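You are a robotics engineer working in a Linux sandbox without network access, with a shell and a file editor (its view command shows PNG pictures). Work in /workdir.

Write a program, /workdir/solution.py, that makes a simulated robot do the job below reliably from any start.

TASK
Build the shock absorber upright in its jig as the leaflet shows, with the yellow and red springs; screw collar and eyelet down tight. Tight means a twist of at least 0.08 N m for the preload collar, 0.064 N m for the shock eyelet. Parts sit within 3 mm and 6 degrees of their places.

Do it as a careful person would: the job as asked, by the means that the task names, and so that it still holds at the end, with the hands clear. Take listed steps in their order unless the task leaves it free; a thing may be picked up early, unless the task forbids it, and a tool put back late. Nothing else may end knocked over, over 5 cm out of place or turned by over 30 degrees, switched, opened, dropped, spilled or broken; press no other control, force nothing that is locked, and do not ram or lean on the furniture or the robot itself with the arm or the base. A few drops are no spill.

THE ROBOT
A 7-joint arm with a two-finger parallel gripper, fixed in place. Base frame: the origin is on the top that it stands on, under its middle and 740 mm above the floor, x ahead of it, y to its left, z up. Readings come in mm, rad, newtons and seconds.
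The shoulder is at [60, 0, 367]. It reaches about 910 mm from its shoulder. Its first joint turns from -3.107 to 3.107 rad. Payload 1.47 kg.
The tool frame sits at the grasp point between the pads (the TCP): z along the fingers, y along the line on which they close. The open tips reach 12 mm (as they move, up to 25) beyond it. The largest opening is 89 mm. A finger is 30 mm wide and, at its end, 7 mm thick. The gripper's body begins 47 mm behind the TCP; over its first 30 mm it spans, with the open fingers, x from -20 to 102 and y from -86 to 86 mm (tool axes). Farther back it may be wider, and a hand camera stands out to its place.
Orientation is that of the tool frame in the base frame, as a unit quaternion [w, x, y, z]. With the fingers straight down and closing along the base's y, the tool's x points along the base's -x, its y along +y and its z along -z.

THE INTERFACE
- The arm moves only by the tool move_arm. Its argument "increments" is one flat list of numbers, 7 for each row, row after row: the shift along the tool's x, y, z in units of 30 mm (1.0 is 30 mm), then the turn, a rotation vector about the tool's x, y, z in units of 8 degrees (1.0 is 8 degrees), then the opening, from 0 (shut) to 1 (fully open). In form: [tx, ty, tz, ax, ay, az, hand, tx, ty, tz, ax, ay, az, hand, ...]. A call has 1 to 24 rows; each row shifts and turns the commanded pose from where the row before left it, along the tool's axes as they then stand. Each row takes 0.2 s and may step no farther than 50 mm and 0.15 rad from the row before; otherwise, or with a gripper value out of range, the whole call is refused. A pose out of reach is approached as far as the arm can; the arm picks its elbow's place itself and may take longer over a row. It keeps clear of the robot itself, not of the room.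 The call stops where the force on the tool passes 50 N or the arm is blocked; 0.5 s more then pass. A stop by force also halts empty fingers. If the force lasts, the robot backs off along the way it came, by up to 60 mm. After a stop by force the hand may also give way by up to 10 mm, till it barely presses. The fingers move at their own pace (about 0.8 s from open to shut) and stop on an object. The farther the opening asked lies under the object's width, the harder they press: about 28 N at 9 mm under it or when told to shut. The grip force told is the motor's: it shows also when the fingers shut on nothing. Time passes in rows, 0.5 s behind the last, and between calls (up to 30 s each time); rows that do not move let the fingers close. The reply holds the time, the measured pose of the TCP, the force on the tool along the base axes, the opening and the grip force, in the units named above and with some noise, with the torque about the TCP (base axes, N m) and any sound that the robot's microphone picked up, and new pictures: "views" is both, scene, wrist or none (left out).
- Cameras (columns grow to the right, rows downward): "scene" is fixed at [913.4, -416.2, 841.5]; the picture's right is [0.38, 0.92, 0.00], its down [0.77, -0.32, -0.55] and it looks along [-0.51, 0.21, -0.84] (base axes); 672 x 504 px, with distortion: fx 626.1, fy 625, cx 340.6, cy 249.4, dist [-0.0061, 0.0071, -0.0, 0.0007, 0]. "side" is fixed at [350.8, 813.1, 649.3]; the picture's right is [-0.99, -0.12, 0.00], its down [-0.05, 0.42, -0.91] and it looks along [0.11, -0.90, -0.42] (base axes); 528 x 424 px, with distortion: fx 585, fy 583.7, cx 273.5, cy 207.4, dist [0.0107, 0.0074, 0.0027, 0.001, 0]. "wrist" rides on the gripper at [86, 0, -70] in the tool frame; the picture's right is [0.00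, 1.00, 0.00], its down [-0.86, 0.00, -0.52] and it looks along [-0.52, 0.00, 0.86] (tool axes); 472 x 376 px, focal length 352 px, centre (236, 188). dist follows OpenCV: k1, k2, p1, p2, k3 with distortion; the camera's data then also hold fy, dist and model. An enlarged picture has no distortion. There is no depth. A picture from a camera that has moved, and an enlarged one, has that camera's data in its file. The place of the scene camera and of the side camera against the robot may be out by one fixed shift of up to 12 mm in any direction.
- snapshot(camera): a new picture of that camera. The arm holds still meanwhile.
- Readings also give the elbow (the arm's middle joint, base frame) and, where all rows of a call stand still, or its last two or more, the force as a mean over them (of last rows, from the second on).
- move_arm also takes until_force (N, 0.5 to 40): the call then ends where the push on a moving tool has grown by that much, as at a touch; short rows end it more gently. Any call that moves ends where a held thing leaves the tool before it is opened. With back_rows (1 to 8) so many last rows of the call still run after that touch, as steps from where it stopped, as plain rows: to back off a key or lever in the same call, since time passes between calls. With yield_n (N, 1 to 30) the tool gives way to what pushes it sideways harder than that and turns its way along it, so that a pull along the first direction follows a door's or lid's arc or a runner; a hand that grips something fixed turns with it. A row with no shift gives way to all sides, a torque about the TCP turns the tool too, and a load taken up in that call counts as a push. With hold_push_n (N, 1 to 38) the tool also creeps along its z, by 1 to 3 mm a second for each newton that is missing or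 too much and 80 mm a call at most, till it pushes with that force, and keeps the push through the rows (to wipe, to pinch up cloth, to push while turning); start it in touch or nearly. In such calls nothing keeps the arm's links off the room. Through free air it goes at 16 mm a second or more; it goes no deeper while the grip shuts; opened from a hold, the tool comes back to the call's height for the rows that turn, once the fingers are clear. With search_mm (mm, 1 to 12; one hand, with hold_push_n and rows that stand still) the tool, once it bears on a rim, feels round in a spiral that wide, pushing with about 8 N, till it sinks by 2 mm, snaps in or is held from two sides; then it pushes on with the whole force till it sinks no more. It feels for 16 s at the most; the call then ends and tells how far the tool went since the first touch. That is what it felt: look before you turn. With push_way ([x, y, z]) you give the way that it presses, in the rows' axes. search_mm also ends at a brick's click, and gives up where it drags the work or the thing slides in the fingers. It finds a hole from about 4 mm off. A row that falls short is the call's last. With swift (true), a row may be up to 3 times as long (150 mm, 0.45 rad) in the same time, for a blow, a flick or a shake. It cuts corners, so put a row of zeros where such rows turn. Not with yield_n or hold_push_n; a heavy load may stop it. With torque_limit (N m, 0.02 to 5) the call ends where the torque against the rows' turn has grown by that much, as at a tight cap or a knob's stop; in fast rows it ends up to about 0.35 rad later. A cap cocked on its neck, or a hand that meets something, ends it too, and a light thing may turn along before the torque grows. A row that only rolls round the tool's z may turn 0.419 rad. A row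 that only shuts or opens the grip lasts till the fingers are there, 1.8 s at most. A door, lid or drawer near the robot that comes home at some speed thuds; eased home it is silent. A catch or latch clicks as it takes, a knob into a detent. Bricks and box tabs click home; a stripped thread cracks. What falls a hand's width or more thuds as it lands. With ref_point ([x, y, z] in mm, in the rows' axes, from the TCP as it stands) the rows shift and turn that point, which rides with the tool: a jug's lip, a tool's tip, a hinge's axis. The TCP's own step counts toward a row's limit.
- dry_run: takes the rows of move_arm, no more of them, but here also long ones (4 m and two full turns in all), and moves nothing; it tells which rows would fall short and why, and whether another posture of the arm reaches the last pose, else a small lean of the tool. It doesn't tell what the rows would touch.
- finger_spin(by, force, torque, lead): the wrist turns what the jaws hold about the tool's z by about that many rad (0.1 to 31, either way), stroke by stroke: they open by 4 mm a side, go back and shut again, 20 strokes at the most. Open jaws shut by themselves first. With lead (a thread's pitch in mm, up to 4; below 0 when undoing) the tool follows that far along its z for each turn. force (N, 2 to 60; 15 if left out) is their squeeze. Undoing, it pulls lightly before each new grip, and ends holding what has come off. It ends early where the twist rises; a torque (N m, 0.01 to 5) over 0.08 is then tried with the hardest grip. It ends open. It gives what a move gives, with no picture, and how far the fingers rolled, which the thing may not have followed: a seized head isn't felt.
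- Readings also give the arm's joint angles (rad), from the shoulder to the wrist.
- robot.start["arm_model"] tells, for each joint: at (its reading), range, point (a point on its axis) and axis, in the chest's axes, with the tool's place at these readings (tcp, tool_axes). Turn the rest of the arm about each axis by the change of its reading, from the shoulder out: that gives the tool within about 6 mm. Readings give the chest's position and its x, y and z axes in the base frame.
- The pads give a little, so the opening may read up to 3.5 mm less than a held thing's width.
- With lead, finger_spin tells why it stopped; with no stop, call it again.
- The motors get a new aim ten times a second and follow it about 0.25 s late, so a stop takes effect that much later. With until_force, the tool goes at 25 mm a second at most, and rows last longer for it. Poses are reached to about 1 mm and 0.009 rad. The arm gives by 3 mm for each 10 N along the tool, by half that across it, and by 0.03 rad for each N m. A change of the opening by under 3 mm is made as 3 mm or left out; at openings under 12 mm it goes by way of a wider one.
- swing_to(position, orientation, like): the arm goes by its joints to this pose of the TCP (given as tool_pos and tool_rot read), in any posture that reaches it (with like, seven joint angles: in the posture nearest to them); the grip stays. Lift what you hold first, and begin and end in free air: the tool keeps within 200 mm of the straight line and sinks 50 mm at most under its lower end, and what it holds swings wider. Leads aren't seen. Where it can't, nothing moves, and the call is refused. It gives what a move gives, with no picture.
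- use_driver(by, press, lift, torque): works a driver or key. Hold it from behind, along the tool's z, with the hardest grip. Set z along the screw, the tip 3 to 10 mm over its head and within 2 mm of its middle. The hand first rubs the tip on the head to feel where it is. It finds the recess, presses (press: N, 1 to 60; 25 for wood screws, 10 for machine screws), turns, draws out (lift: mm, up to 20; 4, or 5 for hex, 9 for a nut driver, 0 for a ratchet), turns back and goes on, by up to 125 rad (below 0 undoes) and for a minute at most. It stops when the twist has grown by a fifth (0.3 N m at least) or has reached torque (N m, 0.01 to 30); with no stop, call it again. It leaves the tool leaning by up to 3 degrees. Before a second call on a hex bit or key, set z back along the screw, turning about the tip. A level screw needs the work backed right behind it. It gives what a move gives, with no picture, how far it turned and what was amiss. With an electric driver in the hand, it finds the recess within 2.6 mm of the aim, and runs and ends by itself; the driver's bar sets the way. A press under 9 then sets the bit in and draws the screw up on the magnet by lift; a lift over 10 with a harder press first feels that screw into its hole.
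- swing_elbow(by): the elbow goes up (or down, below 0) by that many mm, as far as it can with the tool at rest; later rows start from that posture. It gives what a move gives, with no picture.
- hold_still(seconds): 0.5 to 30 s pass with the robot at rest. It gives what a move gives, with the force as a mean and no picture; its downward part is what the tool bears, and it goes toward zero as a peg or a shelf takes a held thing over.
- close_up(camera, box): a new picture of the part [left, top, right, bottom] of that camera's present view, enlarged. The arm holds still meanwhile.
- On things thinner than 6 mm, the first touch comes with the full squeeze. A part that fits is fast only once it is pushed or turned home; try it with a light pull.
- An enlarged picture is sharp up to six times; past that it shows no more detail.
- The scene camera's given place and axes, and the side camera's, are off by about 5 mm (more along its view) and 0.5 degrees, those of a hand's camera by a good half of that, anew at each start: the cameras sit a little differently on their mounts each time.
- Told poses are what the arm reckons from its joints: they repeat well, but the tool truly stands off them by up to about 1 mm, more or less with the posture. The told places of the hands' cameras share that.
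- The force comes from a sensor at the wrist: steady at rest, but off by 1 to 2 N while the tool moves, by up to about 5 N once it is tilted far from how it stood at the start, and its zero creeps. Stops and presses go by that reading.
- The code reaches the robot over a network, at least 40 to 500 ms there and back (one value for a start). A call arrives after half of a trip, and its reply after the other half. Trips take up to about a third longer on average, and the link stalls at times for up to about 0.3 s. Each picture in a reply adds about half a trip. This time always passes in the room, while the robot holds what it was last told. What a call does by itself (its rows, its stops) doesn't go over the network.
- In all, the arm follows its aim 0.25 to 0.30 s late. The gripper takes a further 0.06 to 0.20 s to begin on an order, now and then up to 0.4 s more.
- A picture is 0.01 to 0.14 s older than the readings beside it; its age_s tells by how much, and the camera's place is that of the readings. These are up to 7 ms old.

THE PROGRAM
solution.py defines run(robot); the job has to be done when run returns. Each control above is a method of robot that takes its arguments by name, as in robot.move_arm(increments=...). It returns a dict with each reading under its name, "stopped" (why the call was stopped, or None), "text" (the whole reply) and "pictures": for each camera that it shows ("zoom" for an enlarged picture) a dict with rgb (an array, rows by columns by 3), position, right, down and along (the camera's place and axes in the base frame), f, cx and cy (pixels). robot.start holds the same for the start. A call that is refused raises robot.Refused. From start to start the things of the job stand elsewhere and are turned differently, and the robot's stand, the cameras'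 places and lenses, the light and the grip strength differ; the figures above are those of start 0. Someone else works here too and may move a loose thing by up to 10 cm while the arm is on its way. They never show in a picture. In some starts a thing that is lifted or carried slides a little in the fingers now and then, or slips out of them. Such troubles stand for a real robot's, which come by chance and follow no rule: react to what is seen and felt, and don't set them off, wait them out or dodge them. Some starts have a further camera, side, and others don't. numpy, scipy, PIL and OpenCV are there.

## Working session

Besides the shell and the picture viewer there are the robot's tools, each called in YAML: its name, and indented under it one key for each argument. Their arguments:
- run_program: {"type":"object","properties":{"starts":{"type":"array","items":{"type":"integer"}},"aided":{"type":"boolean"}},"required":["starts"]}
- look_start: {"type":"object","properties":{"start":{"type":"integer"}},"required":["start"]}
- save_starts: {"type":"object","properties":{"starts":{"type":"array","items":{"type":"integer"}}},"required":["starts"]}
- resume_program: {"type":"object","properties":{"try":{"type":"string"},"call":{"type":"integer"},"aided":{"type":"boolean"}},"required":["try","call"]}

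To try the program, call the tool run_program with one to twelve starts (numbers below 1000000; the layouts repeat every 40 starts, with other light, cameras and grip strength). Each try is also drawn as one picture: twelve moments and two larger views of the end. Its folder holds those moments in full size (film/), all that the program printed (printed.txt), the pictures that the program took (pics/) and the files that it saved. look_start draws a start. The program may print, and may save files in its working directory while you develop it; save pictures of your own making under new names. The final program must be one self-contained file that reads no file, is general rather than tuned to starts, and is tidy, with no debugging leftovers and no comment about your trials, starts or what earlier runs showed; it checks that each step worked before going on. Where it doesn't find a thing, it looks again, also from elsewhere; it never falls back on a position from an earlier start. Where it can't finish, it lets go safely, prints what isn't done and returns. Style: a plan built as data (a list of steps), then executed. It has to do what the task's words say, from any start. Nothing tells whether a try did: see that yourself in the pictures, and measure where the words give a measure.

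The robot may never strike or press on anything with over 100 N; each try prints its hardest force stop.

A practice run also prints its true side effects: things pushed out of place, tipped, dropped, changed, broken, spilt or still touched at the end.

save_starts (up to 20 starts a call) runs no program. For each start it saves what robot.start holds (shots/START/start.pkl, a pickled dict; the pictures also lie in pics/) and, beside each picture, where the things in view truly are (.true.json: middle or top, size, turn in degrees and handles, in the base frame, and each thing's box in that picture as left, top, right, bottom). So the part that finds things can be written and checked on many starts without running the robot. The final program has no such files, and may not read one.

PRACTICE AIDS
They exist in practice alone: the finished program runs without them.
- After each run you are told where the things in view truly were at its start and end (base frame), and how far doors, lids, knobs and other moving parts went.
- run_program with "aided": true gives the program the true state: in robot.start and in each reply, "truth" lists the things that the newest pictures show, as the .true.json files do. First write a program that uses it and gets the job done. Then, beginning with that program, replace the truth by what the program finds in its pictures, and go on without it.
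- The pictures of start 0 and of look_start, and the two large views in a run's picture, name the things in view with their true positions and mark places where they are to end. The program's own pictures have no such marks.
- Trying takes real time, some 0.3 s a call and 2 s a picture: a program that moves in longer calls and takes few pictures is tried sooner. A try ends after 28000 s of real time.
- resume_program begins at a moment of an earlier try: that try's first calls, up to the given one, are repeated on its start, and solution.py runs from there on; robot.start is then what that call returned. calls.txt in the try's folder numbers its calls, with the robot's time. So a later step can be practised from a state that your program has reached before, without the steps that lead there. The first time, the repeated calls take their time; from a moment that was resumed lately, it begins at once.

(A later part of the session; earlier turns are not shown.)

```bash
cd /workdir && cat src/70_grips.py && cat src/60_scout.py
```

```text
# ---------------------------------------------------------------- grips and seats

@dataclass(frozen=True, eq=False)
class Grip:
    """A pose of the tool in a part's frame, and the width that the fingers close on.

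    For a level grip the frame is first turned about the part's axis till its x axis points up."""
    tool: np.ndarray
    width: float
    cost: float
    level: bool = True


def grip_pose(lean, height, x, z):
    """The tool leaning against the part's axis, whose point at this height lies at (x, 0, z) in the tool.

    With a lean above nought the camera is on the low side."""
    return frame(height * Z, -Z, -X) @ turn(-lean * DEG * Y) @ shift([-x, 0, -z])


def corner_pose(lean, height, width):
    """A grip on a flat round thing: the fingers' lowest corner is at this height, close by the axis."""
    inset = np.interp(abs(lean), [0, 30], [15.3, 2.0])
    x = np.copysign(15.3 - inset * np.cos(lean * DEG), lean)
    return grip_pose(lean, height, x, tip_reach(width) + inset * np.sin(abs(lean) * DEG))


def body_grips():
    deep = [(lean, height, 0, (lean - 42) ** 2 / 700) for lean in (42, 50, 60, 75) for height in (-27, -25, -23, -21, -10)]
    shallow = [(lean, height, -7, 1 + (lean - 42) ** 2 / 700) for lean in (42, 55) for height in (-31, -25, -19, -10)]
    square = [(lean, height, 0, 2.5) for lean in (90, -90) for height in range(-39, 10, 3)]
    return [Grip(grip_pose(lean, height, x, 19.5), 23.8, cost + abs(height + 25) / 30)
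            for lean, height, x, cost in deep + shallow + square]


def ring_grips(width, lowest, usual):
    flat = [Grip(corner_pose(lean, lowest + rise, width), width, abs(lean - usual) / 40 + 0.4 * rise)
            for lean in (usual, usual - 7, -22, 0, 22) for rise in (0, 1.5, 3)]
    on_edge = [Grip(corner_pose(lean, lowest, width), width, 2 + abs(lean) / 100) for lean in (45, 55, -58, 70, -70, 90)]
    upside_down = [Grip(turn(np.pi * X) @ corner_pose(lean, -4.5, width), width, 3) for lean in (-65, -58, -50, -36)]
    return flat + on_edge + upside_down


def spring_grips(length):
    upright = [Grip(grip_pose(lean, length / 2 - 10, 0, 15), 36, abs(lean + 33) / 40) for lean in (-33, -42, -20, 0)]
    sideways = [Grip(grip_pose(lean, height, 0, 15), 36, 0.6 + abs(lean - 45) / 150 + abs(height - length / 6) / 60)
                for lean in (45, 60, 75, 90, -90, -75, -62) for height in {0, length / 2 - 17.5}]
    return upright + sideways


def eyelet_grips():
    across_the_head = [Grip(frame(8 * Z, Y, side * Z) @ turn(skew * DEG * Z) @ corner_pose(lean, rise - 3.2, 21), 21,
                            abs(lean + 40) / 60 + 0.5 * (side < 0) + abs(skew) / 20 + 0.4 * rise, level=False)
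                       for side in (1, -1) for lean in (-40, -25, 0, 20) for skew in (0, -25, 25) for rise in (0, 1.5)]
    end_to_end = [Grip(frame([0, 0, 0], X, side * Y) @ corner_pose(lean, rise - 5, 37) @ shift(-x * X), 37,
                       1 + abs(x) / 20 + 0.3 * rise)
                  for side in (1, -1) for lean, x in ((0, 0), (0, 9), (0, -9), (20, 0), (-20, 0), (-35, 0), (-50, 0))
                  for rise in (0, 2)]
    by_the_faces = [Grip(frame(16 * Z, X, side * Z) @ corner_pose(0, height, 10), 10, 3 + height / 20, level=False)
                    for side in (1, -1) for height in (-7, -4, -0.5)]
    from_the_top = [Grip(grip_pose(lean, 6, 0, 17), 10, 2 + abs(lean) / 60, level=False) for lean in (0, -25, 25)]
    return across_the_head + end_to_end + by_the_faces + from_the_top


GRIPS = {
    "body": body_grips(),
    "collar": ring_grips(41, -4.5, -37),
    "yellow spring": spring_grips(35),
    "coupler": ring_grips(37.8, -4.0, -39),
    "red spring": spring_grips(70),
    "cup": ring_grips(37.8, -3.5, -33),
    "eyelet": eyelet_grips(),
}


def symmetries(name):
    """The turns after which a part serves as it did before."""
    spins = [turn(angle * DEG * Z) for angle in range(0, 360, 180 if name in ("body", "eyelet") else 15)]
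    return spins + ([turn(np.pi * X) @ spin for spin in spins] if name in REVERSIBLE else [])


# How a part is lowered on to its seat, if not as the rings and springs: millimetres a row, force that ends it, size of a nudge.
TOUCH = {"body": (2.0, 5, 2.0), "eyelet": (0.8, 3.5, 1.2)}


@dataclass(frozen=True)
class Thread:
    """How a threaded part is screwed down. Angles are in degrees; the first lean and stroke are the best."""
    pitch: float
    width: float
    opening: float
    grip_height: float
    leans: tuple
    strokes: tuple
    piece: float
    near: float
    readings: int


# A stroke is made in pieces, and in small steps once the twist or the count of turns says that the end is near.
# A part is tight after so many firm readings in a row. The eyelet's strokes end in line with the jig's block,
# as the leaflet shows it from above.
THREADS = {"collar": Thread(1.5, 41, 57, -45, (42, 38, 50, 60), (120, 80, 60, 40), 20, 0.1, 4),
           "eyelet": Thread(1.0, 10, 30, 104, (0, 15, -15), (180,), 30, 0.11, 1)}
HARD_STOP = 0.27
PAD_GIVE = 2.5 * DEG


# ---------------------------------------------------------------- finding things

LOOSE = ("body", "green spring", "red spring", "yellow spring", "collar", "cup", "eyelet", "coupler")
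OVER_THE_BOARD = ((190, 70), (190, -80), (0, -80), (-190, -80), (-190, 70), (0, 70))
ROUND_THE_BOARD = ((330, 120), (330, -110), (100, -150), (-100, -150), (-330, -110), (-330, 120), (-100, 150), (100, 150))


class Moved(Trouble):
    """A thing is no longer where it was seen."""


class Missing(Trouble):
    """A thing cannot be found."""


class Scout:
    """Keeps the world up to date with the cameras."""

    def __init__(self, robot, arm, world):
        self.robot, self.arm, self.world = robot, arm, world
        self.fixed_views = []
        self.handled = set()
        self.calibrated = False

    def overview(self, points, distance=400):
        """Whole wrist pictures from above those of the points that the arm can look at."""
        views = []
        for point in points:
            with contextlib.suppress(NoWay):
                self.arm.look_from(point, distance, 12 * DEG, without=self.world.stack)
                views.append(self.arm.picture())
        return views

    def find_bench(self):
        """Finds the board and the leaflet roughly: by the fixed cameras, failing that by the wrist camera."""
        cameras = [name for name in self.robot.start["pictures"] if name != "wrist"]
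        self.fixed_views = [View(self.robot.start["pictures"]["scene"], Lens())]
        board = find_board(self.fixed_views)
        self.arm.set_opening(FULL_OPENING)
        self.arm.rise_to(380)
        wrist_views = []
        for bearing in np.array([0, -40, 40, -80, 80, -120, 120]) * DEG:
            if board is None:
                wrist_views += self.overview([450 * heading(bearing)], 560)
                self.fixed_views = [View(self.robot.snapshot(camera=name)["pictures"][name], Lens()) for name in cameras]
                board = find_board(self.fixed_views + wrist_views)
        if board is None:
            raise Trouble("the kit's board is nowhere to be seen")
        self.world.place_board(board)
        self.world.poses.update(jig=board @ JIG_HOME, leaflet=find_leaflet(board, self.fixed_views + wrist_views))

    def calibrate_camera(self):
        """Learns the wrist camera's colour cast from the grey board, and its error on the hand from the jig."""
        arm, board = self.arm, self.world.poses["board"]
        arm.lens.error = np.eye(4)
        views = self.overview([self.world.poses["jig"][:3, 3]])
        grid = flat_poses(np.arange(-120, 121, 8), np.arange(-90, 91, 8), [0.0])[:, :3, 3] + BOARD_TOP * Z
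        colours = colours_at(moved(board, grid), views) + 1
        arm.lens.gain = np.median(colours.mean(1, keepdims=True) / colours, 0).astype(np.float32)
        fits = [recognise("jig", point, views) for point in candidates("jig", views, board, self.screens("jig"))[:2]]
        score, jig = max(fits, key=lambda found: found[0], default=(0, None))
        if score < 0.4:
            raise Trouble("the jig is not to be seen")
        self.world.move("jig", jig)
        middle, views = jig[:3, 3], []
        for distance, slant, roll in ((330, 5, 90), (330, 5, -90), (200, 25, -90), (200, 25, 0), (200, 25, 90), (200, 25, 180)):
            rolls = np.arctan2(middle[1], middle[0]) + (roll + np.array([-20, 0, 20])) * DEG
            with contextlib.suppress(NoWay):
                arm.look_from(middle, distance, slant * DEG, without=("jig",), rolls=rolls)
                views.append(arm.picture(middle, 70))
        jig = calibrate(arm.lens, SHAPES["jig"], jig, views)
        if len(views) < 4 or min(agreement(SHAPES["jig"], jig, [view], reach=0.9) for view in views) < SURE - 0.15:
            raise Trouble("the wrist camera's views of the jig do not agree")
        self.world.move("jig", jig)
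        self.calibrated = True

    def survey(self):
        """Looks over the whole board and finds every thing that is not yet assembled."""
        poses = self.world.poses
        views = self.overview(moved(poses["board"], [(x, y, 15) for x, y in OVER_THE_BOARD]))
        self.world.place_board(refine_board(poses["board"], views))
        poses["leaflet"] = find_leaflet(poses["board"], self.fixed_views + views)
        if "body" not in self.handled:
            poses.setdefault("body", poses["board"] @ BODY_HOME)
        taken = [*self.world.stack[1:], *(self.arm.load or ())[:1]]
        doubtful = [name for name in ("jig", *LOOSE) if name not in taken and not self.spot(name, views)]
        for name in doubtful:
            if name == "jig" or name in self.handled:
                self.search(name, views)
            elif not self.arm.load:
                # A part that is missing now is looked for again when its turn comes.
                with contextlib.suppress(Missing):
                    self.search(name, views)
        if not any(self.world.is_on_the_stack(name) for name in self.handled.difference(taken)):
            self.check_stack(views)

    def check_stack(self, views):
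        """Strikes off the stack, from the top down, the parts that are seen not to sit on it."""
        world = self.world
        for name in world.stack[:0:-1]:
            if not self.confirm(name, world.poses[name][:3, 3], world.poses[name]):
                self.spot(name, views, where_it_was=False)
            if world.is_seated(name):
                return
            on_the_stack = world.is_on_the_stack(name)
            world.strike_off(name)
            if on_the_stack:
                return

    def check_springs(self, *names):
        """Looks round the things that the hand is about to work at, for springs that now stand elsewhere."""
        poses = self.world.poses
        views = self.overview([poses[name][:3, 3] for name in names])
        for spring in SPRINGS:
            if spring in poses and spring not in (*names, *self.world.stack):
                for point in candidates(spring, views, poses["board"], self.screens(spring))[:1]:
                    if norm((point - poses[spring][:3, 3])[:2]) > 20:
                        self.confirm(spring, point)

    def measure_jig(self):
        """Sees from low on two sides how the jig is turned, since screwing may have dragged it round."""
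        world, views = self.world, []
        last = world.poses["jig"]
        block = last[:3, 3] + 10 * Z
        for _ in range(2):
            self.arm.look_from(block, 220, 52 * DEG, [view.eye for view in views], ["fittings", *world.stack])
            views.append(self.arm.picture(block, 55))
        guesses = [last @ turn(angle * DEG * Z) for angle in range(-88, 89, 4)]
        score, T = best_fit(SHAPES["jig"], guesses, views, freedom=ON_BOARD, screens=world.screens(["jig"], block))
        if score < SURE - 0.1:
            raise Moved("the jig is no longer where it was")
        world.poses["jig"] = T

    def spot(self, name, views, where_it_was=True):
        """Looks for a thing in wide views, first where it last was. Tells whether it is beyond doubt."""
        last = self.world.poses.get(name)
        places = [(last[:3, 3], last)] if where_it_was and last is not None else []
        places += [(point, None) for point in candidates(name, views, self.world.poses["board"], self.screens(name))[:2]]
        for point, expected in places:
            score, T = recognise(name, point, views, self.screens(name, point), expected, name in self.handled)
            if score > (SURE - 0.1 if name in ("jig", "body") and expected is not None else 0.68):
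                if name != "jig" or gap(T, last)[0] > 4:
                    self.world.move(name, T)
                return True
        return False

    def screens(self, name, point=None):
        """What may hide a thing; the stack does not count for the jig, since it goes where the jig goes."""
        if name == "jig":
            return self.world.screens(self.world.stack, point)
        return self.world.screens([name], point)

    def confirm(self, name, point, expected=None):
        """Takes two close looks at a place. Tells whether the thing is there, and if so notes its pose."""
        size = norm(SHAPES[name].high[1:])
        near = [name, "fittings", *(self.world.stack if point[2] > 55 or name == "jig" else ())]
        slant = (50 if point[2] > 55 else 28) * DEG
        views = []
        with contextlib.suppress(NoWay):
            for _ in range(2):
                self.arm.look_from(point, 205 + 0.5 * size, slant, [view.eye for view in views], near)
                views.append(self.arm.picture(point, size + (22 if expected is not None else 32)))
        if not views:
            return False
        screens = self.screens(name, point)
        score, T = recognise(name, point, views, screens, expected, name in self.handled)
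        if score < SURE or min(agreement(SHAPES[name], T, [view], screens) for view in views) < SURE - 0.1:
            return False
        self.world.move(name, T)
        return True

    def search(self, name, views=None):
        """Looks for a thing all over the board, on the stack if it may have got there, and round the board."""
        board, tried = self.world.poses["board"], []
        for stations in (OVER_THE_BOARD, ROUND_THE_BOARD):
            views = views or self.overview(moved(board, [(x, y, 15) for x, y in stations]))
            for point in candidates(name, views, board, self.screens(name)):
                if all(norm(point - other) > 15 for other in tried):
                    tried.append(point)
                    score, T = recognise(name, point, views, self.screens(name, point), None, name in self.handled)
                    if self.confirm(name, T[:3, 3] if score > 0.4 else point, T if score > 0.4 else None):
                        return
            if name in self.handled and stations is OVER_THE_BOARD:
                for height in np.arange(0, way_on(name), 25):
                    T = raised_by(self.world.seat(name), height)
                    if self.confirm(name, T[:3, 3], T):
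                        return
            views = None
        raise Missing(f"the {name} is nowhere to be seen")

    def locate(self, name):
        """Measures a thing's pose closely, searching for it if it is no longer where it was."""
        last = self.world.poses.get(name)
        if last is None or not self.confirm(name, last[:3, 3], last):
            self.search(name)
        return self.world.poses[name]
```

```bash
cd /workdir && cat src/35_search.py && cat src/50_arm.py
```

```text
# ---------------------------------------------------------------- searching

COLOURS = {"jig": "dark", "body": "blue", "green spring": "green", "red spring": "red", "yellow spring": "yellow",
           "collar": "blue", "cup": "dark", "eyelet": "dark", "coupler": None}
BLOBS = {"jig": (22, 30), "body": (24, 7), "green spring": (36, 24), "red spring": (36, 24), "yellow spring": (24, 16),
         "collar": (13, 16), "eyelet": (12, 8)}
RINGS = ("collar", "coupler", "cup")
SPRINGS = ("green spring", "red spring", "yellow spring")
SURE = 0.55
BOARD_CORNERS = rectangle(280, 150, BOARD_TOP)
JIG_HOME = shift([0, 35, BOARD_TOP + 20])
BODY_HOME = frame([-178, -76, 25.6], X, Z) @ turn(-7 * DEG * Z)


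def flat_poses(xs, ys, yaws):
    x, y, yaw = (values.ravel() for values in np.meshgrid(xs, ys, yaws))
    poses = np.tile(np.eye(4), (len(x), 1, 1))
    poses[:, :3, 0], poses[:, :3, 1] = heading(yaw), heading(yaw + np.pi / 2)
    poses[:, 0, 3], poses[:, 1, 3] = x, y
    return poses


def find_pale_sheet(corners, guesses, views, step):
    """The pose, near one of the guesses that lie `step` apart, where a pale rectangle stands out best."""
    border, along, _ = loop_edges(corners, 28)
    inward = unit(np.cross(np.cross(along, corners.mean(0) - border), along))

    def best(poses, band, count):
        score = np.zeros(len(poses))
        for view in views:
            for first in range(0, len(poses), 8000):
                T = poses[first:first + 8000]
                inner, outer = (view.project((border + side * band * inward) @ T[:, :3, :3].transpose(0, 2, 1)
                                             + T[:, None, :3, 3]) for side in (1, -1))
                shown = np.all((np.minimum(inner, outer) > 1) & (np.maximum(inner, outer) < view.size - 2), 2)
                contrast = sample(view.paleness, inner) - sample(view.paleness, outer)
                score[first:first + 8000] += np.sum(shown * np.tanh(contrast / 0.08), 1)
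        order = np.argsort(-score)[:count]
        return poses[order], score[order[0]] / len(border)

    while True:
        guesses, score = best(guesses, max(0.9 * step, 3), 12 if step > 5 else 2)
        if step < 1:
            return score, guesses[0]
        step /= 2
        steps = step * np.arange(-2, 3)
        guesses = (guesses[:, None] @ flat_poses(steps, steps, steps / 280)).reshape(-1, 4, 4)


def find_board(views):
    """The board's pose, or None. The dark jig tells which way round it lies."""
    guesses = flat_poses(np.arange(-700, 800, 26), np.arange(-750, 751, 26), np.arange(0, 180, 6) * DEG)
    shown = np.any([view.sees(guesses[:, :3, 3]) for view in views], 0)
    score, T = find_pale_sheet(BOARD_CORNERS, guesses[shown & (np.abs(norm(guesses[:, :2, 3]) - 520) < 260)], views, 26)
    patch = flat_poses(np.arange(-20, 21, 5), np.arange(50, 71, 5), [0.0])[:, :3, 3] + 22 * Z
    ways = (T, T @ turn(np.pi * Z))
    near, far = (np.median(colours_at(moved(way, patch), views)) for way in ways)
    if score > 0.4 and min(near, far) < 0.78 * max(near, far):
        return ways[0] if near < far else ways[1]
    return None


def refine_board(board, views):
    steps = np.arange(-32, 33, 8)
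    return find_pale_sheet(BOARD_CORNERS, board @ flat_poses(steps, steps, steps / 560), views, 8)[1]


def colours_at(points, views):
    """The colours in which the views show these points; black if they show none."""
    found = [sample(view.rgb.astype(np.float32), view.project(points[seen]))
             for view in views for seen in [view.sees(points)] if seen.any()]
    return np.concatenate(found or [np.zeros((1, 3))])


def find_leaflet(board, views):
    sheet = SHAPES["leaflet"].solids[0]
    corners = moved(sheet.place @ frame([0, -sheet.half[1], 0], Y), rectangle(*sheet.half[[0, 2]], 0))
    guesses = board @ flat_poses(np.arange(-180, 181, 15), np.arange(165, 270, 15), np.arange(-21, 22, 3.5) * DEG)
    return find_pale_sheet(corners, guesses, views, 15)[1]


def ring_response(view, uv):
    """How much the picture, laid flat on a grid of 2 mm cells, looks like a ring of the coupler's size."""
    grey = np.log(sample(view.image, uv).mean(2) + 25)
    gradient = cv2.Sobel(grey, cv2.CV_32F, 1, 0) + 1j * cv2.Sobel(grey, cv2.CV_32F, 0, 1)
    field = gradient ** 2 / (np.abs(gradient) ** 2 + 0.25 ** 2)
    place = np.add.outer(1j * np.arange(-24, 25, 2), np.arange(-24, 25, 2)) + 1e-6
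    ring = sum(np.exp(-0.5 * ((np.abs(place) - radius) / 1.8) ** 2) for radius in (12.5, 18.5))
    kernel = ring / ring.sum() * (place / np.abs(place)) ** 2
    return cv2.filter2D(field.real, -1, kernel.real) + cv2.filter2D(field.imag, -1, kernel.imag)


def candidates(name, views, board, screens):
    """Places on and round the board where the views suggest that a part lies, the likeliest first."""
    colour, (height, size) = COLOURS[name], BLOBS.get(name, (13, 11))
    x, y = np.meshgrid(np.arange(-480, 481, 2.0), np.arange(-260, 331, 2.0))
    points = moved(board, np.dstack([x, y, np.full_like(x, height)]))
    coarse = points[::3, ::3]
    total, count = np.zeros(x.shape), np.zeros(x.shape)
    for view in views:
        seen = view.sees(coarse.reshape(-1, 3), screens).reshape(coarse.shape[:2]).astype(np.float32)
        seen = cv2.resize(cv2.erode(seen, None) if colour in ("dark", None) else seen, x.shape[::-1])
        uv = view.project(points)
        total += seen * (sample(view.mask(colour), uv) if colour else ring_response(view, uv))
        count += seen
    evidence = total / (count + 0.5)
    if colour:
        evidence = smooth(evidence, size / 2) - (smooth(evidence, size) if colour == "dark" else 0)
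    peaks = (evidence == ndimage.maximum_filter(evidence, 21)) & (evidence > max(0.04, 0.3 * evidence.max()))
    places = points[peaks][np.argsort(-evidence[peaks])]
    return [point for point in places if all(shape.distance(moved(inverse(T), point)) > 5 for shape, T in screens)][:4]


def middle_of_colour(colour, point, radius, views):
    """The middle of the pixels of a colour round a point, as the views place it."""
    for _ in range(4):
        H, g = 0.02 * np.eye(3), 0.02 * point
        for view in views:
            pixels = np.argwhere(view.mask(colour) > 0.5)[:, ::-1]
            pixels = pixels[norm(pixels - view.project(point)) < radius / view.pixel(point)]
            if len(pixels) > 20:
                ray = view.camera[:3, :3] @ unit([*(np.percentile(pixels, [2, 98], 0).mean(0) - view.centre) / view.focal, 1])
                across = np.eye(3) - np.outer(ray, ray)
                H, g = H + across, g + across @ view.eye
        point = np.linalg.solve(H, g)
    return point


def leaning(lean, count, span=2 * np.pi):
    """Directions all round that lean by so many degrees from the upright."""
    return [np.sin(lean * DEG) * heading(a) + np.cos(lean * DEG) * Z for a in np.arange(count) * span / count]


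def guesses_at(name, point):
    """The usual ways in which a part rests with its middle (the body: its cap) at about this point."""
    if name == "jig":
        return list(shift([*point[:2], BOARD_TOP + 20]) @ flat_poses(np.arange(-20, 21, 5), np.arange(-20, 21, 5), [0.0]))
    if name == "body":
        return [frame(point, way, Z) @ shift(back * Z) for way in leaning(92, 60) for back in (62, 70)]
    if name == "eyelet":
        return [frame(point, way, np.cross(Z, way)) @ shift(-2 * Z) for way in leaning(92, 14)]
    if name in SPRINGS:
        axes = [Z, *leaning(20, 6), *leaning(50, 10), *leaning(72, 12), *leaning(90, 8, np.pi)]
        return [frame(point, axis, [0.3, 0.5, 0.8]) @ turn(phase * Z) for axis in axes for phase in (0, 2.1, 4.2)]
    return [frame(point, axis) for axis in (Z, *leaning(25, 6))]


def guesses_after_a_fall(name, point):
    """Further ways in which a part may have come to rest, in groups of like ones."""
    if name == "eyelet":
        return [[frame([*point[:2], ground + 18.5], Z, way) for way in leaning(90, 7, np.pi) for ground in (0, BOARD_TOP)],
                [frame(point, way, Z) for way in leaning(81, 14)]]
    groups = ([-Z, *leaning(155, 6)], leaning(90, 12) + leaning(55, 8)) if name in RINGS else ()
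    return [[frame(point, axis) for axis in axes] for axes in groups]


def lowest_point(name, T):
    return moved(T, SHAPES[name].surface(4))[:, 2].min()


def oddness(name, T):
    """A little against a ring's pose that is upside down, or rests neither on the board nor on the table."""
    if name not in RINGS:
        return 0.0
    lowest = lowest_point(name, T)
    return 0.04 * (T[2, 2] < -0.5) + 0.02 * min(abs(lowest), abs(lowest - BOARD_TOP), 5)


def has_its_colour(name, T, views, screens):
    if name in ("jig", "body") or name in SPRINGS:
        return True
    points = moved(T, 0.85 * SHAPES[name].surface(4))

    def share(colour):
        values = [sample(view.mask(colour), view.project(points[seen])) for view in views
                  for seen in [view.sees(points, screens)] if seen.any()]
        return np.concatenate(values).mean() if values else 0.0

    if COLOURS[name]:
        return share(COLOURS[name]) > (0.7 if name == "cup" else 0.45)
    return share("dark") < 0.7 and all(share(colour) < 0.3 for colour in ("blue", "yellow", "red", "green"))


def recognise(name, point, views, screens=(), expected=None, may_have_fallen=False):
    """The best (agreement, pose) for a part near a point; the agreement is nought for the wrong colour."""
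    shape = SHAPES[name]
    views = sorted((view for view in views if view.sees(point + [30 * unit(view.eye - point)], screens)[0]),
                   key=lambda view: norm(view.project(point) - view.centre))[:3]
    if not views:
        return 0.0, pose(point)
    options = dict(screens=screens, freedom=ON_BOARD if name == "jig" else FREE if len(views) > 1 else (30, 30, 1.5, 1, 1, 1))
    if name == "collar" or name in SPRINGS:
        point = middle_of_colour(COLOURS[name], point, norm(shape.high) + 5, views)
    fits = [] if expected is None else [fit(shape, expected, views, **options)]
    if not fits or name not in ("jig", "body") or fits[0][0] < SURE:
        fits.append(best_fit(shape, guesses_at(name, point), views, **options))
    if may_have_fallen and point[2] < 60:
        fits += [best_fit(shape, guesses, views, **options) for guesses in guesses_after_a_fall(name, point)]
    score, T = max(fits, key=lambda found: found[0] - oddness(name, found[1]))
    if name in ("jig", "eyelet") or name in SPRINGS or (name == "body" and T[2, 2] < 0.7):
        phases = [T @ turn(phase * Z) for phase in np.arange(6) * np.pi / (3 if name in SPRINGS else 6)]
        score, T = max((score, T), best_fit(shape, phases, views, **options), key=lambda found: found[0])
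    return score * (has_its_colour(name, T, views, screens) and lowest_point(name, T) > -8), T
# ---------------------------------------------------------------- moving

class NoWay(Trouble):
    """The arm cannot get there."""


@dataclass
class Option:
    """One way to do a piece of work: the tool poses that it passes, the first in free air."""
    cost: float
    path: list
    detail: object = None
    posture: np.ndarray = None


def folding(q):
    """By how much postures draw the wrist in too close to the shoulder."""
    return np.maximum(np.maximum(q[:, 3] - 2.85, -0.7 - q[:, 1]), 0)


def awkwardness(q):
    """The cost of postures with the wrist straight or bent far, or the elbow stretched, folded or out to the side."""
    wrist = np.interp(q[:, 5], [-1.7, -1.2, -0.8, -0.35, 0, 0.35, 0.9, 1.7, 2.1, 3.1], [2, 0.7, 0.7, 1.3, 3.5, 0.7, 0, 0, 0.5, 4])
    return wrist + 4 * np.maximum(0.9 - q[:, 3], 0) + 4 * folding(q) + 0.5 * np.abs(q[:, 2])


class Arm:
    """Moves the hand clear of everything in the world, and takes the wrist camera's pictures."""

    def __init__(self, robot, world):
        self.robot, self.world, self.lens = robot, world, Lens()
        self.kinematics = Kinematics(robot.start)
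        self.note(robot.start)
        self.aim, self.opening = self.tool, min(self.width, FULL_OPENING)
        self.load = self.load_points = None
        self.blank = View(robot.start["pictures"]["wrist"], self.lens)
        self.mount = inverse(self.tool) @ self.blank.told

    def note(self, reply):
        w, x, y, z = reply["tool_rot"]
        self.tool = pose(reply["tool_pos"], Rotation.from_quat([x, y, z, w]).as_matrix())
        self.joints, self.width = np.array(reply["joint angles"]), reply["grip_width"]
        self.force = np.array(reply.get("mean force") or reply["contact_force"])
        self.torque = np.array(reply["wrist_torque"])
        self.stopped = reply["stopped"]
        if self.stopped:
            self.aim = self.tool

    def rows(self, poses):
        rows, last = [], self.aim
        for T in poses:
            step, last = inverse(last) @ T, T
            rows += [*step[:3, 3] / 30, *rotvec_of(step) / (8 * DEG), self.opening / FULL_OPENING]
        return [float(value) for value in rows]

    def go(self, *goals, step=35, **options):
        """Goes straight from goal to goal, a row at least for each. Gives why it stopped early, if it did."""
        poses = [T for A, B in zip((self.aim, *goals), goals) for T in between(A, B, step, 0.14)]
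        for first in range(0, len(poses), 24):
            batch = poses[first:first + 24]
            reply = self.robot.move_arm(increments=self.rows(batch), **options)
            self.aim = batch[-1]
            self.note(reply)
            self.check_load()
            if self.stopped:
                return self.stopped
        return None

    def go_freely(self, *goals, **options):
        """Goes through free air. Half of what it misses the goal by is made up for in the next move."""
        if self.go(*goals, **options):
            raise Trouble(f"the arm was stopped: {self.stopped}")
        self.aim = halfway(self.aim, self.tool)

    def rise_to(self, height):
        self.go_freely(shift(max(height - self.aim[2, 3], 0) * Z) @ self.aim)

    def set_opening(self, opening):
        self.opening = float(np.clip(opening, 0, FULL_OPENING))
        self.go(self.aim, self.aim)

    def carry(self, name, in_hand=None):
        """Notes which part the fingers hold, if any, and its pose in the tool frame."""
        self.load = name and (name, in_hand)
        self.load_points = name and moved(in_hand, SHAPES[name].surface(6))

    def check_load(self):
        if self.load and (self.width < 5 or "left the tool" in (self.stopped or "")):
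            name = self.load[0]
            self.carry(None)
            raise Trouble(f"the {name} slipped out of the fingers")

    def room_at(self, tools):
        """The room round the hand as it is now, were it at these poses."""
        return self.world.hand_clearance(tools, self.width, load=self.load_points)

    def reaches(self, goals):
        """Whether the robot itself finds the straight ways through these goals within reach."""
        poses = [T for A, B in zip((self.aim, *goals), goals) for T in between(A, B, 150, 0.5)]
        return not self.robot.dry_run(increments=self.rows(poses[:24])).get("would fall short")

    def rank(self, options):
        """The options that the arm can carry out, each with its first posture, cheapest first."""
        if not options:
            return []
        kinematics = self.kinematics
        paths = np.array([option.path for option in options])
        bearing = np.arctan2(paths[:, 0, 1, 3], paths[:, 0, 0, 3] - kinematics.points[0, 0])
        seeds = [np.tile(self.joints, (len(options), 1))]
        for forearm, wrist, roll in ((0, 1.1, 0), (0, 1.1, 3), (1.5, 0.9, 0), (-1.5, 0.9, 0), (0, -0.7, 0), (3, -0.7, 0)):
            seeds.append(np.column_stack([bearing, np.tile([0.2, 0, 2, forearm, wrist, roll], (len(options), 1))]))
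        swivels = (0, 0.6, -0.6) if len(options) <= 50 else (0,)
        owner = np.tile(np.arange(len(options)), len(seeds) * len(swivels))
        first, good = kinematics.solve(paths[owner, 0], np.vstack(seeds * len(swivels)), 24,
                                       np.repeat(swivels, len(seeds) * len(options)))
        good &= kinematics.room(first) > 0.08
        owner, first = owner[good], first[good]
        q, strain = first, np.zeros(len(first))
        for k in range(paths.shape[1]):
            if not len(q):
                return []
            q, good = kinematics.solve(paths[owner, k], q, 5)
            room = kinematics.room(q)
            strain = np.maximum(strain, awkwardness(q) + 8 * np.maximum(0.3 - room, 0))
            good &= (room > 0.08) & (q[:, 3] > 0.6) & (self.world.arm_clearance(kinematics, q) > 5)
            owner, first, q, strain = owner[good], first[good], q[good], strain[good]
        costs = np.array([options[k].cost for k in owner]) + strain + 0.12 * norm(first - self.joints)
        ranked = {}
        for k in np.argsort(costs):
            option = options[owner[k]]
            ranked.setdefault(owner[k], Option(costs[k], option.path, option.detail, first[k]))
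        return list(ranked.values())

    def enter(self, options, make_room=True):
        """Goes to the first pose of the best option that proves workable, and gives that option."""
        for option in self.rank(options)[:8]:
            if self.travel(option.posture):
                self.go_freely(option.path[0])
                if len(option.path) == 1 or self.reaches(option.path[1:]):
                    return option
        if options and make_room and self.make_room():
            return self.enter(options, make_room=False)
        raise NoWay("the arm finds no way to get there")

    def make_room(self):
        """Draws the hand away from what is close by. Tells whether there was need and a way."""
        ways = [unit(np.array(way, float)) for way in itertools.product((-1, 0, 1), (-1, 0, 1), (0, 1)) if any(way)]
        paths = np.array([[shift(distance * way) @ self.aim for distance in (0, 8, 16, 28, 40, 55)] for way in ways])
        room = self.room_at(paths).reshape(paths.shape[:2])
        for k in np.argsort(-room.sum(1))[:4]:
            if room[k, 0] < min(18, room[k, -1], room[k].min() + 0.3) and self.reaches(paths[k, -1:]):
                self.go_freely(paths[k, -1], step=12)
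                return True
        return False

    def route(self, posture, height, straight):
        """Postures on the way to another: up to a height, across (if asked, in a straight line), and down."""
        kinematics = self.kinematics
        pieces = np.ceil(np.max(np.abs(posture - self.joints) / [0.7, 0.9, 0.9, 0.9, 1.3, 1.1, 2.0]))
        shares = np.linspace(0, 1, int(pieces) + 1)[:, None]
        postures = self.joints + shares * (posture - self.joints)
        goals = kinematics.forward(postures)[0]
        if straight:
            goals[:, :3, 3] = goals[0, :3, 3] + shares * (goals[-1] - goals[0])[:3, 3]
        goals[:, 2, 3] = np.maximum(goals[:, 2, 3], height)
        postures = np.clip(kinematics.solve(goals, postures, 10)[0], kinematics.low + 0.05, kinematics.high - 0.05)
        postures[:, 5] = np.copysign(np.maximum(np.abs(postures[:, 5]), 0.3), postures[:, 5])
        route = [self.joints]
        for q in (*postures, posture):
            if q is posture or min(norm(q - route[-1]), norm(q - posture)) > 0.06:
                route.append(q)
        return route

    def route_is_clear(self, route):
        postures = np.vstack([np.linspace(a, b, int(np.abs(b - a).max() / 0.04) + 2) for a, b in zip(route, route[1:])])
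        tools = self.kinematics.forward(postures)[0]
        room, arm_room = self.room_at(tools), self.world.arm_clearance(self.kinematics, postures)
        from_ends = np.minimum(norm(tools[:, :3, 3] - tools[0, :3, 3]), norm(tools[:, :3, 3] - tools[-1, :3, 3]))
        ends = min(room[0], room[-1], 15)
        return (room[-1] > 0 and np.all(room >= np.minimum(15, ends - 1 + 0.2 * from_ends))
                and folding(postures).max() < folding(postures[[0, -1]]).max() + 0.1
                and tools[:, 2, 3].min() > min(tools[0, 2, 3], tools[-1, 2, 3], 150) - 10
                and arm_room.min() > min(arm_room[0] - 2, 0))

    def travel(self, posture):
        """Swings to a posture, no higher than needed to stay clear. Tells whether it got there."""
        for straight, height in itertools.product((True, False), (0, 140, 190, 250, 310, 380, 460)):
            route = self.route(posture, height, straight)
            if self.route_is_clear(route) and all(self.swing(q) for q in route[1:]):
                return True
        return False

    def swing(self, posture, short=False):
        """Goes to a posture by the joints; failing that in short swings, or by rows. Tells whether it got there."""
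        goal = self.kinematics.forward(posture)[0][0]
        x, y, z, w = Rotation.from_matrix(goal[:3, :3]).as_quat().tolist()
        try:
            reply = self.robot.swing_to(position=goal[:3, 3].tolist(), orientation=[w, x, y, z], like=posture.tolist())
        except self.robot.Refused:
            if not short:
                return all(self.swing(q, short=True) for q in np.linspace(self.joints, posture, 7)[1:])
            if not self.reaches([goal]):
                return False
            self.go_freely(goal)
        else:
            self.aim = goal
            self.note(reply)
            self.check_load()
            if self.stopped:
                raise Trouble(f"the arm was stopped: {self.stopped}")
        return np.abs(self.joints - posture).max() < 0.7

    def view_from(self, tool):
        """The wrist camera as it would stand at a pose of the tool, to foresee what it would show."""
        view = copy.copy(self.blank)
        view.told, view.tool = tool @ self.mount, tool
        view.hand = [(fingers(round(self.width)), np.eye(4))] + ([(SHAPES[self.load[0]], self.load[1])] if self.load else [])
        return view

    def picture(self, points=None, radius=0):
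        """A wrist picture: the whole view, or enlarged on what lies within a radius of the points."""
        view = self.view_from(self.tool)
        if points is None:
            picture = self.robot.snapshot(camera="wrist")["pictures"]["wrist"]
        else:
            points = np.atleast_2d(points)
            uv, margin, size = view.project(points), radius / view.pixel(points)[:, None], view.size
            low, high = (uv - margin).min(0), (uv + margin).max(0)
            half = np.clip(np.max((high - low) / size) / 2, 1 / 12, 1 / 2) * size
            middle = np.clip((low + high) / 2, half, size - half)
            box = [float(value) for value in (*(middle - half), *(middle + half))]
            picture = self.robot.close_up(camera="wrist", box=box)["pictures"]["zoom"]
        tool = self.tool.copy()
        tool[:3, 3] = picture["position"] - tool[:3, :3] @ self.mount[:3, 3]
        return View(picture, self.lens, tool, view.hand)

    def look_from(self, point, distance, slant, shun=(), without=(), rolls=None):
        """Aims the wrist camera at a point, slanted about this much and well apart from the shunned eyes."""
        options = []
        for lean in (slant, abs(slant - 17 * DEG), slant + 15 * DEG, slant + 28 * DEG):
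            for bearing in np.arange(0, 360, 30) * DEG:
                way = np.sin(lean) * heading(bearing) + np.cos(lean) * Z
                eye = point + distance * way
                sides = unit(np.cross(way, heading(np.arange(4) * np.pi / 2 + 0.1)))
                if (all(angle_between(way, other - point) > 33 * DEG for other in shun)
                        and all(self.world.in_sight(point + 20 * way + 22 * side, eye, (*GROUND, *without)) for side in sides)):
                    for roll in np.arange(0, 360, 60) * DEG if rolls is None else rolls:
                        tool = frame(eye, -way, heading(roll)) @ inverse(self.mount)
                        options.append(Option(2.5 * abs(lean - slant) + 0.6 * angle_between(tool[:3, 2], -Z), [tool]))
        options.sort(key=lambda option: option.cost + 0.3 * gap(option.path[0], self.tool)[1])
        for first in range(0, len(options), 100):
            batch = options[first:first + 100]
            room = self.room_at([option.path[0] for option in batch])
            batch = [option for option, spare in zip(batch, room) if spare >= 18]
            if self.rank(batch):
                return self.enter(batch)
        raise NoWay("the arm finds no place to look from")
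```

```bash
cd /workdir && cat src/45_world.py && cat src/10_geometry.py && cat build.py && cat dev/hooks.py && cat dev/drops2.py
```

```text
# ---------------------------------------------------------------- what stands where

GROUND = ("table", "board")
# Heights of the parts' middles over the body's middle (the body's: over the jig's), as they come to rest.
SEATS = {"body": 87.3, "collar": -42, "yellow spring": -28, "coupler": -7.9, "red spring": 30.6, "cup": 66.8, "eyelet": 97.3}
BODY_HEIGHT = JIG_HOME[2, 3] + SEATS["body"]
# How far the threaded parts go down from there.
TRAVEL = {"collar": 6, "eyelet": 5}
REVERSIBLE = ("yellow spring", "red spring", "coupler")


def base_of(name):
    return "jig" if name == "body" else "body"


def way_on(name):
    """How far above its seat a part is just clear of the jig or of the rod."""
    return SHAPES[base_of(name)].high[2] - SEATS[name] - SHAPES[name].low[2]


def on_axis(T, height):
    """The point of a pose's z axis at a height."""
    return T[:3, 3] + T[:3, 2] * (height - T[2, 3]) / max(T[2, 2], 0.5)


class World:
    """The poses of all things as last seen, the stack of the assembled ones from the jig up,
    by how many degrees the threaded ones were turned, and which of these are tight."""

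    def __init__(self):
        self.poses = {"table": np.eye(4), "stand": np.eye(4)}
        self.stack = ["jig"]
        self.turned, self.tight = {}, set()

    def move(self, name, T):
        """Notes a thing's new pose; what is stacked on it goes along."""
        if name in self.stack and name in self.poses:
            change = T @ inverse(self.poses[name])
            for upper in self.stack[self.stack.index(name) + 1:]:
                self.poses[upper] = change @ self.poses[upper]
            if name == "body" and T[2, 2] > 0.99:
                self.poses["jig"] = pose(on_axis(T, JIG_HOME[2, 3]), self.poses["jig"][:3, :3])
        self.poses[name] = T

    def place_board(self, T):
        """Notes the board's pose, and with it that of the bench's surroundings."""
        self.poses.update(dict.fromkeys(("board", "fittings", "back wall", "end wall"), T))

    def strike_off(self, name):
        """Notes that a part, and so all above it, is not on the stack any more."""
        while name in self.stack:
            self.tight.discard(self.stack.pop())

    def seat(self, name):
        base, height = self.poses[base_of(name)], BODY_HEIGHT + (0 if name == "body" else SEATS[name])
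        return frame(on_axis(base, height), base[:3, 2], self.poses["jig"][:3, 0])

    def seating_error(self, name):
        """How far a part is beside and above its seat, and how much it leans."""
        T = inverse(self.seat(name)) @ self.poses[name]
        lean = angle_between(T[:3, 2], Z)
        return norm(T[:2, 3]), T[2, 3], min(lean, np.pi - lean) if name in REVERSIBLE else lean

    def is_seated(self, name):
        beside, above, lean = self.seating_error(name)
        return beside < 7 and -2.5 - TRAVEL.get(name, 0) < above < 2.2 and lean < 4.5 * DEG

    def is_on_the_stack(self, name):
        beside, above, _ = self.seating_error(name)
        return beside < 15 and above > -12

    def things(self, without=()):
        return [(SHAPES[name], T) for name, T in self.poses.items() if name not in without]

    def screens(self, without, point=None, within=130):
        """The things that may hide others, or those of them near a point."""
        return [(shape, T) for shape, T in self.things((*without, *GROUND))
                if point is None or shape.distance(moved(inverse(T), point)) < within]

    def clearance(self, points, needs, without=(), enough=20.0):
        """The least room (at most `enough`) that each set of points (sets x points x 3) has to spare."""
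        room = np.full(len(points), enough)
        owner = np.repeat(np.arange(len(points)), points.shape[1])
        needs, points = np.tile(needs, len(points)), points.reshape(-1, 3)
        for shape, T in self.things(without):
            top = T[2, 3] + np.maximum(T[2, :3] * shape.low, T[2, :3] * shape.high).sum()
            near = np.flatnonzero(points[:, 2] - needs < top + enough)
            local = moved(inverse(T), points[near])
            close = np.maximum(shape.low - local, local - shape.high).max(1) - needs[near] < enough
            near = near[close]
            np.minimum.at(room, owner[near], shape.distance(local[close]) - needs[near])
        return room

    def hand_clearance(self, tools, opening, without=(), load=None, enough=20.0):
        """The room round the hand, and round the points of its load, at each of the tool poses."""
        points, needs = hand_points(round(opening))
        if load is not None:
            points, needs = np.vstack([points, load]), np.r_[needs, np.zeros(len(load))]
        tools = np.reshape(tools, (-1, 4, 4))
        placed = points @ tools[:, :3, :3].transpose(0, 2, 1) + tools[:, None, :3, 3]
        return self.clearance(placed, needs, without, enough)

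    def arm_clearance(self, kinematics, postures):
        tools, joints, _ = kinematics.forward(postures)
        balls = [tools[:, :3, 3] - tools[:, :3, 2] * back for back in (205, 245)]
        balls += [joints[:, 5] + (joints[:, 3] - joints[:, 5]) * share for share in (0, 0.25, 0.5, 0.75, 1)]
        return self.clearance(np.stack(balls, 1), np.array([48, 48, 72, 66, 66, 70, 75.0]), ("stand",))

    def in_sight(self, point, eye, without=()):
        return not any(shape.hides(moved(inverse(T), [point]), moved(inverse(T), eye))[0]
                       for shape, T in self.things(without))


import contextlib
import copy
import functools
import itertools
import operator
from dataclasses import dataclass, replace

import cv2
import numpy as np
from scipy import ndimage
from scipy.spatial import cKDTree
from scipy.spatial.transform import Rotation

# Units: millimetres, radians, newtons. A pose is a 4 x 4 matrix in the base frame.
X, Y, Z = np.eye(3)
DEG = np.pi / 180
BOARD_TOP = 8.0
FULL_OPENING = 89.0


class Trouble(Exception):
    """A step did not go as it should."""


# ---------------------------------------------------------------- geometry

def norm(v):
    return np.linalg.norm(v, axis=-1)


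def unit(v):
    v = np.asarray(v, float)
    return v / np.maximum(norm(v), 1e-12)[..., None]


def heading(angle):
    return np.stack([np.cos(angle), np.sin(angle), np.zeros_like(angle)], -1)


def wrap(angle, period=2 * np.pi):
    return (angle + period / 2) % period - period / 2


def pose(position=(0, 0, 0), rotation=np.eye(3)):
    out = np.eye(4)
    out[:3, :3], out[:3, 3] = rotation, position
    return out


def shift(v):
    return pose(v)


def raised_by(T, height):
    return shift(height * Z) @ T


def turn(rotvec, about=(0, 0, 0)):
    rotation = cv2.Rodrigues(np.asarray(rotvec, float))[0]
    return pose(about - rotation @ about, rotation)


def frame(position, z, x=X):
    """The pose whose z axis is z and whose x axis is as near to x as can be."""
    z = unit(z)
    if norm(np.cross(z, x)) < 1e-6:
        x = np.roll(x, 1)
    y = unit(np.cross(z, x))
    return pose(position, np.column_stack([np.cross(y, z), y, z]))


def inverse(T):
    return pose(-T[:3, :3].T @ T[:3, 3], T[:3, :3].T)


def moved(T, points):
    return np.asarray(points, float) @ T[:3, :3].T + T[:3, 3]


def rotvec_of(T):
    return Rotation.from_matrix(T[..., :3, :3]).as_rotvec()


def angle_between(a, b):
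    return np.arccos(np.clip(np.sum(unit(a) * unit(b), -1), -1, 1))


def yaw_of(T):
    return np.arctan2(T[1, 0], T[0, 0])


def gap(A, B):
    """Distance and angle between two poses."""
    return norm(A[:3, 3] - B[:3, 3]), norm(rotvec_of(inverse(A) @ B))


def halfway(A, B):
    return shift((B - A)[:3, 3] / 2) @ A @ turn(rotvec_of(inverse(A) @ B) / 2)


def between(A, B, step, step_angle):
    """Evenly spaced poses on the straight way from A (left out) to B."""
    distance, angle = gap(A, B)
    count = int(max(1, np.ceil(distance / step), np.ceil(angle / step_angle)))
    rotvec = rotvec_of(inverse(A) @ B)
    return [shift((B - A)[:3, 3] * k / count) @ A @ turn(rotvec * k / count) for k in range(1, count + 1)]


import sys,glob
parts=sorted(glob.glob('src/*.py'))
txt=''.join(open(f).read() for f in parts)
open('lib.py','w').write(txt)
for extra in sys.argv[1:]: txt+='\n\n'+open(extra).read()
open('solution.py','w').write(txt.rstrip('\n')+'\n')
import signal as _signal, threading as _threading, os as _os
def _watchdog(seconds):
    t=_threading.Timer(seconds,lambda:_os._exit(3)); t.daemon=True; t.start()
import pickle, time, traceback
_L=open('log.txt','w'); _t0=time.time(); _S={'n':0,'clock':0,'truth':{},'tag':''}
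def log(*a):
    _L.write('%6.1f '%_S['clock']+' '.join(str(np.round(x,2).tolist()) if isinstance(x,(np.ndarray,np.floating,float)) else str(x) for x in a)+'\n'); _L.flush()
NAMES={'shock jig':'jig','shock body':'body','preload collar':'collar','short spring':'yellow spring','spring coupler':'coupler','long red spring':'red spring','spring cup':'cup','shock eyelet':'eyelet','long green spring':'green spring','shock kit board':'board','shock leaflet':'leaflet'}
class Spy:
    def __init__(s,robot):
        s.r=robot; s.Refused=robot.Refused; s.start=robot.start; s.calls=0; s.see(robot.start)
    def see(s,o):
        if 'clock' in o: _S['clock']=o['clock']
        t=o.get('truth')
        if t:
            for x in (t['things'] if isinstance(t,dict) else t): _S['truth'][NAMES.get(x['name'],x['name'])]=x
    def __getattr__(s,name):
        f=getattr(s.r,name)
        def call(**kw):
            try: o=f(**kw)
            except s.Refused as e:
                log('   REFUSED',name,str(e)[:100],np.array(kw.get('like',0))); raise
            s.calls+=1; s.see(o)
            if name=='swing_to' and np.abs(np.array(o['joint angles'])-kw['like']).max()>0.35: log(' MISS',np.array(kw['like']),np.array(o['joint angles']))
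            if name=='dry_run':
                if o.get('would fall short'): log('   dry',str(o['would fall short'])[:200])
            elif 'tool_pos' in o:
                log('   #%d'%s.calls,name[:5],len(kw.get('increments',[]))//7,{k:v for k,v in kw.items() if k not in('increments','position','orientation','like')} or '',o['tool_pos'],'F',o.get('mean force') or o['contact_force'],'T',o['wrist_torque'],'w',o['grip_width'],'q',np.array(o['joint angles']),(o['stopped'] or '')[:110],o.get('sound',''),o.get('sounds',''))
            return o
        return call
_vinit=View.__init__
def _view(self,picture,lens,tool=None,hand=()):
    opening=round(2*(hand[0][0].solids[0].place[1,3]-3.5)) if hand else 0
    _vinit(self,picture,lens,tool,hand); _S['n']+=1; self.number=_S['n']
    d={k:v for k,v in picture.items() if k!='rgb'}; d.update(jpg=cv2.imencode('.png',self.rgb[:,:,::-1])[1],tool=tool,opening=opening,load=(_NAME[id(hand[1][0])],hand[1][1]) if len(hand)>1 else None,error=lens.error.copy(),gain=lens.gain.copy(),truth=dict(_S['truth']),tag=_S['tag'],number=_S['n'])
    with open('views.pkl','ab') as f: pickle.dump(d,f)
    log('   view',_S['n'],_S['tag'])
View.__init__=_view
def _p(T):
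    return '%s ax%s yaw%.1f'%(np.round(T[:3,3],1).tolist(),np.round(T[:3,2],3).tolist(),np.degrees(yaw_of(T)))
def _tr(n):
    t=_S['truth'].get(n); return '' if not t else ' TRUE %s tilt%s yaw%s'%(t['centre'],t.get('tilt'),t.get('yaw'))
_NAME={id(v):k for k,v in SHAPES.items()}; _D={'depth':0}
def _wrap(owner,name,after=None):
    f=getattr(owner,name) if owner else globals()[name]
    def g(*a,**k):
        if owner:
            old=_S['tag']; _S['tag']=name+':'+str(a[1] if len(a)>1 and isinstance(a[1],str) else ''); log('>>',_S['tag'])
        t0=time.process_time()
        if not owner: _D['depth']+=1
        try: r=f(*a,**k)
        except Trouble as e: log('!!',name,e); raise
        except Exception: log('!! CRASH',traceback.format_exc()); raise
        finally:
            if owner: _S['tag']=old
            else: _D['depth']-=1
        if after and _D['depth']==0: after(r,a,k,time.process_time()-t0)
        return r
    if owner: setattr(owner,name,g)
    else: globals()[name]=g
def _rec(kind,shape,score,T,views,guess=None):
    with open('fits.pkl','ab') as f: pickle.dump(dict(kind=kind,name=shape,score=score,T=T,guess=guess,views=[v.number for v in views],hand=any(v.tool is not None and np.allclose(v.tool,np.eye(4)) for v in views),tag=_S['tag'],clock=_S['clock']),f)
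def _fit(r,a,k,t):
    n=_NAME.get(id(a[0]),'?'); log(' fit',n,'%.2f'%r[0],_p(r[1]),'d',(r[1]-a[1])[:3,3],'r',np.degrees(rotvec_of(r[1]@inverse(a[1]))),_tr(n)); _rec('fit',n,r[0],r[1],a[2],a[1])
def _recog(r,a,k,t):
    log(' rec',a[0],'%.2f'%r[0],_p(r[1]),'%.1fs'%t,_tr(a[0])); _rec('rec',a[0],r[0],r[1],a[2][:3])
_wrap(None,'fit',_fit); _wrap(None,'best_fit',lambda r,a,k,t: (log(' best',_NAME.get(id(a[0])),'%.2f'%r[0],_p(r[1]),'%.1fs'%t),_rec('best',_NAME.get(id(a[0])),r[0],r[1],a[2]))); _wrap(None,'recognise',_recog)
for _n in ('check_stack','measure_jig','find_bench','calibrate_camera','survey','search','confirm'): _wrap(Scout,_n)
for _n in ('assemble','pick','put_on','tighten','measure_base','measure_in_hand','set_down','recover'):
    if hasattr(Worker,_n): _wrap(Worker,_n)
_wrap(Arm,'make_room',lambda r,a,k,t: log(' made room',r))
for _n in ('ways_to_grip','ways_to_turn'): _wrap(Planner,_n,lambda r,a,k,t: log(' options',len(r),'%.1fs'%t))
def _se(self,name,_f=World.seating_error):
    r=_f(self,name)
    if r[0]<30 and _S.get('se')!=r: _S['se']=r; log(' seating',name,'beside %.1f above %.1f lean %.1f'%(r[0],r[1],np.degrees(r[2])))
    return r
World.seating_error=_se
def _tw(self,axis,_f=Worker.twist):
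    r=_f(self,axis); log(' twist %.3f'%r); return r
Worker.twist=_tw
def _en(self,options,make_room=True,_f=Arm.enter):
    r=_f(self,options,make_room)
    if len(r.path)>1: log(' entered cost %.2f'%r.cost,'of',len(options),'last',_p(r.path[-1]),'x',r.path[-1][:3,0],[(round(d.cost,2),round(np.degrees(np.arctan2(-d.tool[2,0],-d.tool[2,2])))) if isinstance(d,Grip) else d for d in (r.detail if isinstance(r.detail,tuple) else ()) if not isinstance(d,np.ndarray)])
    return r
Arm.enter=_en
_lg=Worker.let_go
def _letgo(self,opening):
    n=self.arm.load[0]; _lg(self,opening); log(' letgo',n,_p(self.world.poses[n]),'height %.1f'%(inverse(self.world.seat(n))@self.world.poses[n])[2,3])
Worker.let_go=_letgo
_run=run
def run(robot):
    _watchdog(3300)
    try: _run(Spy(robot))
    except Exception:
        log(traceback.format_exc()); print('CRASH',traceback.format_exc()[-600:])
    log('END real %.0f cpu %.0f'%(time.time()-_t0,time.process_time()))
class _Again(dict):
    left={}
    def pop(s,n):
        dict.pop(s,n)
        if s.left.get(n): s.later=(n,s.left[n].pop())
    later=None
_DR=_Again(); _rng=None
def _release(arm,poses):
    name=arm.load[0]; rows=np.array(arm.rows(poses)).reshape(-1,7); rows[-3:,6]=min(1,(arm.width+9)/89)
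    reply=arm.robot.move_arm(increments=[float(x) for x in rows.ravel()]); arm.aim=poses[-1]; arm.note(reply)
    log('!! INJECTED drop',name,arm.tool[:3,3])
    arm.opening=arm.width+2
    load=arm.load; arm.load=None; arm.go(arm.aim,arm.aim,arm.aim); arm.set_opening(0); arm.load=load; arm.check_load()
_swing=Arm.swing
def _sw(self,posture,short=False):
    if self.load and _S['tag'].startswith('put_on') and _DR.get(self.load[0])=='swing':
        way=self.kinematics.forward(np.linspace(self.joints,posture,9)[1:])[0]
        if norm((way[0]-way[-1])[:2,3])>40:
            _DR.pop(self.load[0])
            poses=[T for A,B in zip((self.aim,*way),way) for T in between(A,B,35,0.14)][:24]
            _release(self,poses[:int(_rng.integers(3,len(poses)+1))])
    return _swing(self,posture,short)
Arm.swing=_sw
_mb=Worker.measure_base
def _mb2(self,name):
    _mb(self,name)
    if _DR.get(name) in ('above','swing'):
        _DR.pop(name); _release(self.arm,[shift([*_rng.normal(0,5,2),0])@self.arm.aim]*3)
Worker.measure_base=_mb2
_po=Worker.put_on
def _po2(self,name):
    if _DR.later: _DR[_DR.later[0]]=_DR.later[1]; _DR.later=None
    if _DR.get(name)=='invert':
        _DR.pop(name); arm=self.arm; opts=[]
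        for spot,b in itertools.product(self.planner.free_spots(name),range(0,360,20)):
            tool=frame(spot+125*Z,-Z,heading(b*DEG))@turn(84*DEG*Y)
            if tool[2,0]>0: tool=frame(spot+125*Z,-Z,heading(b*DEG))@turn(-84*DEG*Y)
            if arm.room_at([tool])[0]>6: opts.append(Option(0,[tool]))
        arm.enter(opts); _release(arm,[arm.aim]*3)
    _po(self,name)
Worker.put_on=_po2
def run(robot):
    global _rng
    _watchdog(4500)
    _rng=np.random.default_rng(int(np.asarray(robot.start['pictures']['scene']['rgb']).sum()))
    _DR['eyelet']='swing'; _DR.left['eyelet']=['swing','above','swing']
    n=str(_rng.choice(['body','collar','coupler','cup'])); _DR[n]='above' if _rng.random()<0.5 else 'swing'
    print(dict(_DR))
    try: _run(Spy(robot))
    except Exception:
        log(traceback.format_exc()); print('CRASH',traceback.format_exc()[-600:])
    log('END real %.0f cpu %.0f'%(time.time()-_t0,time.process_time()))
```

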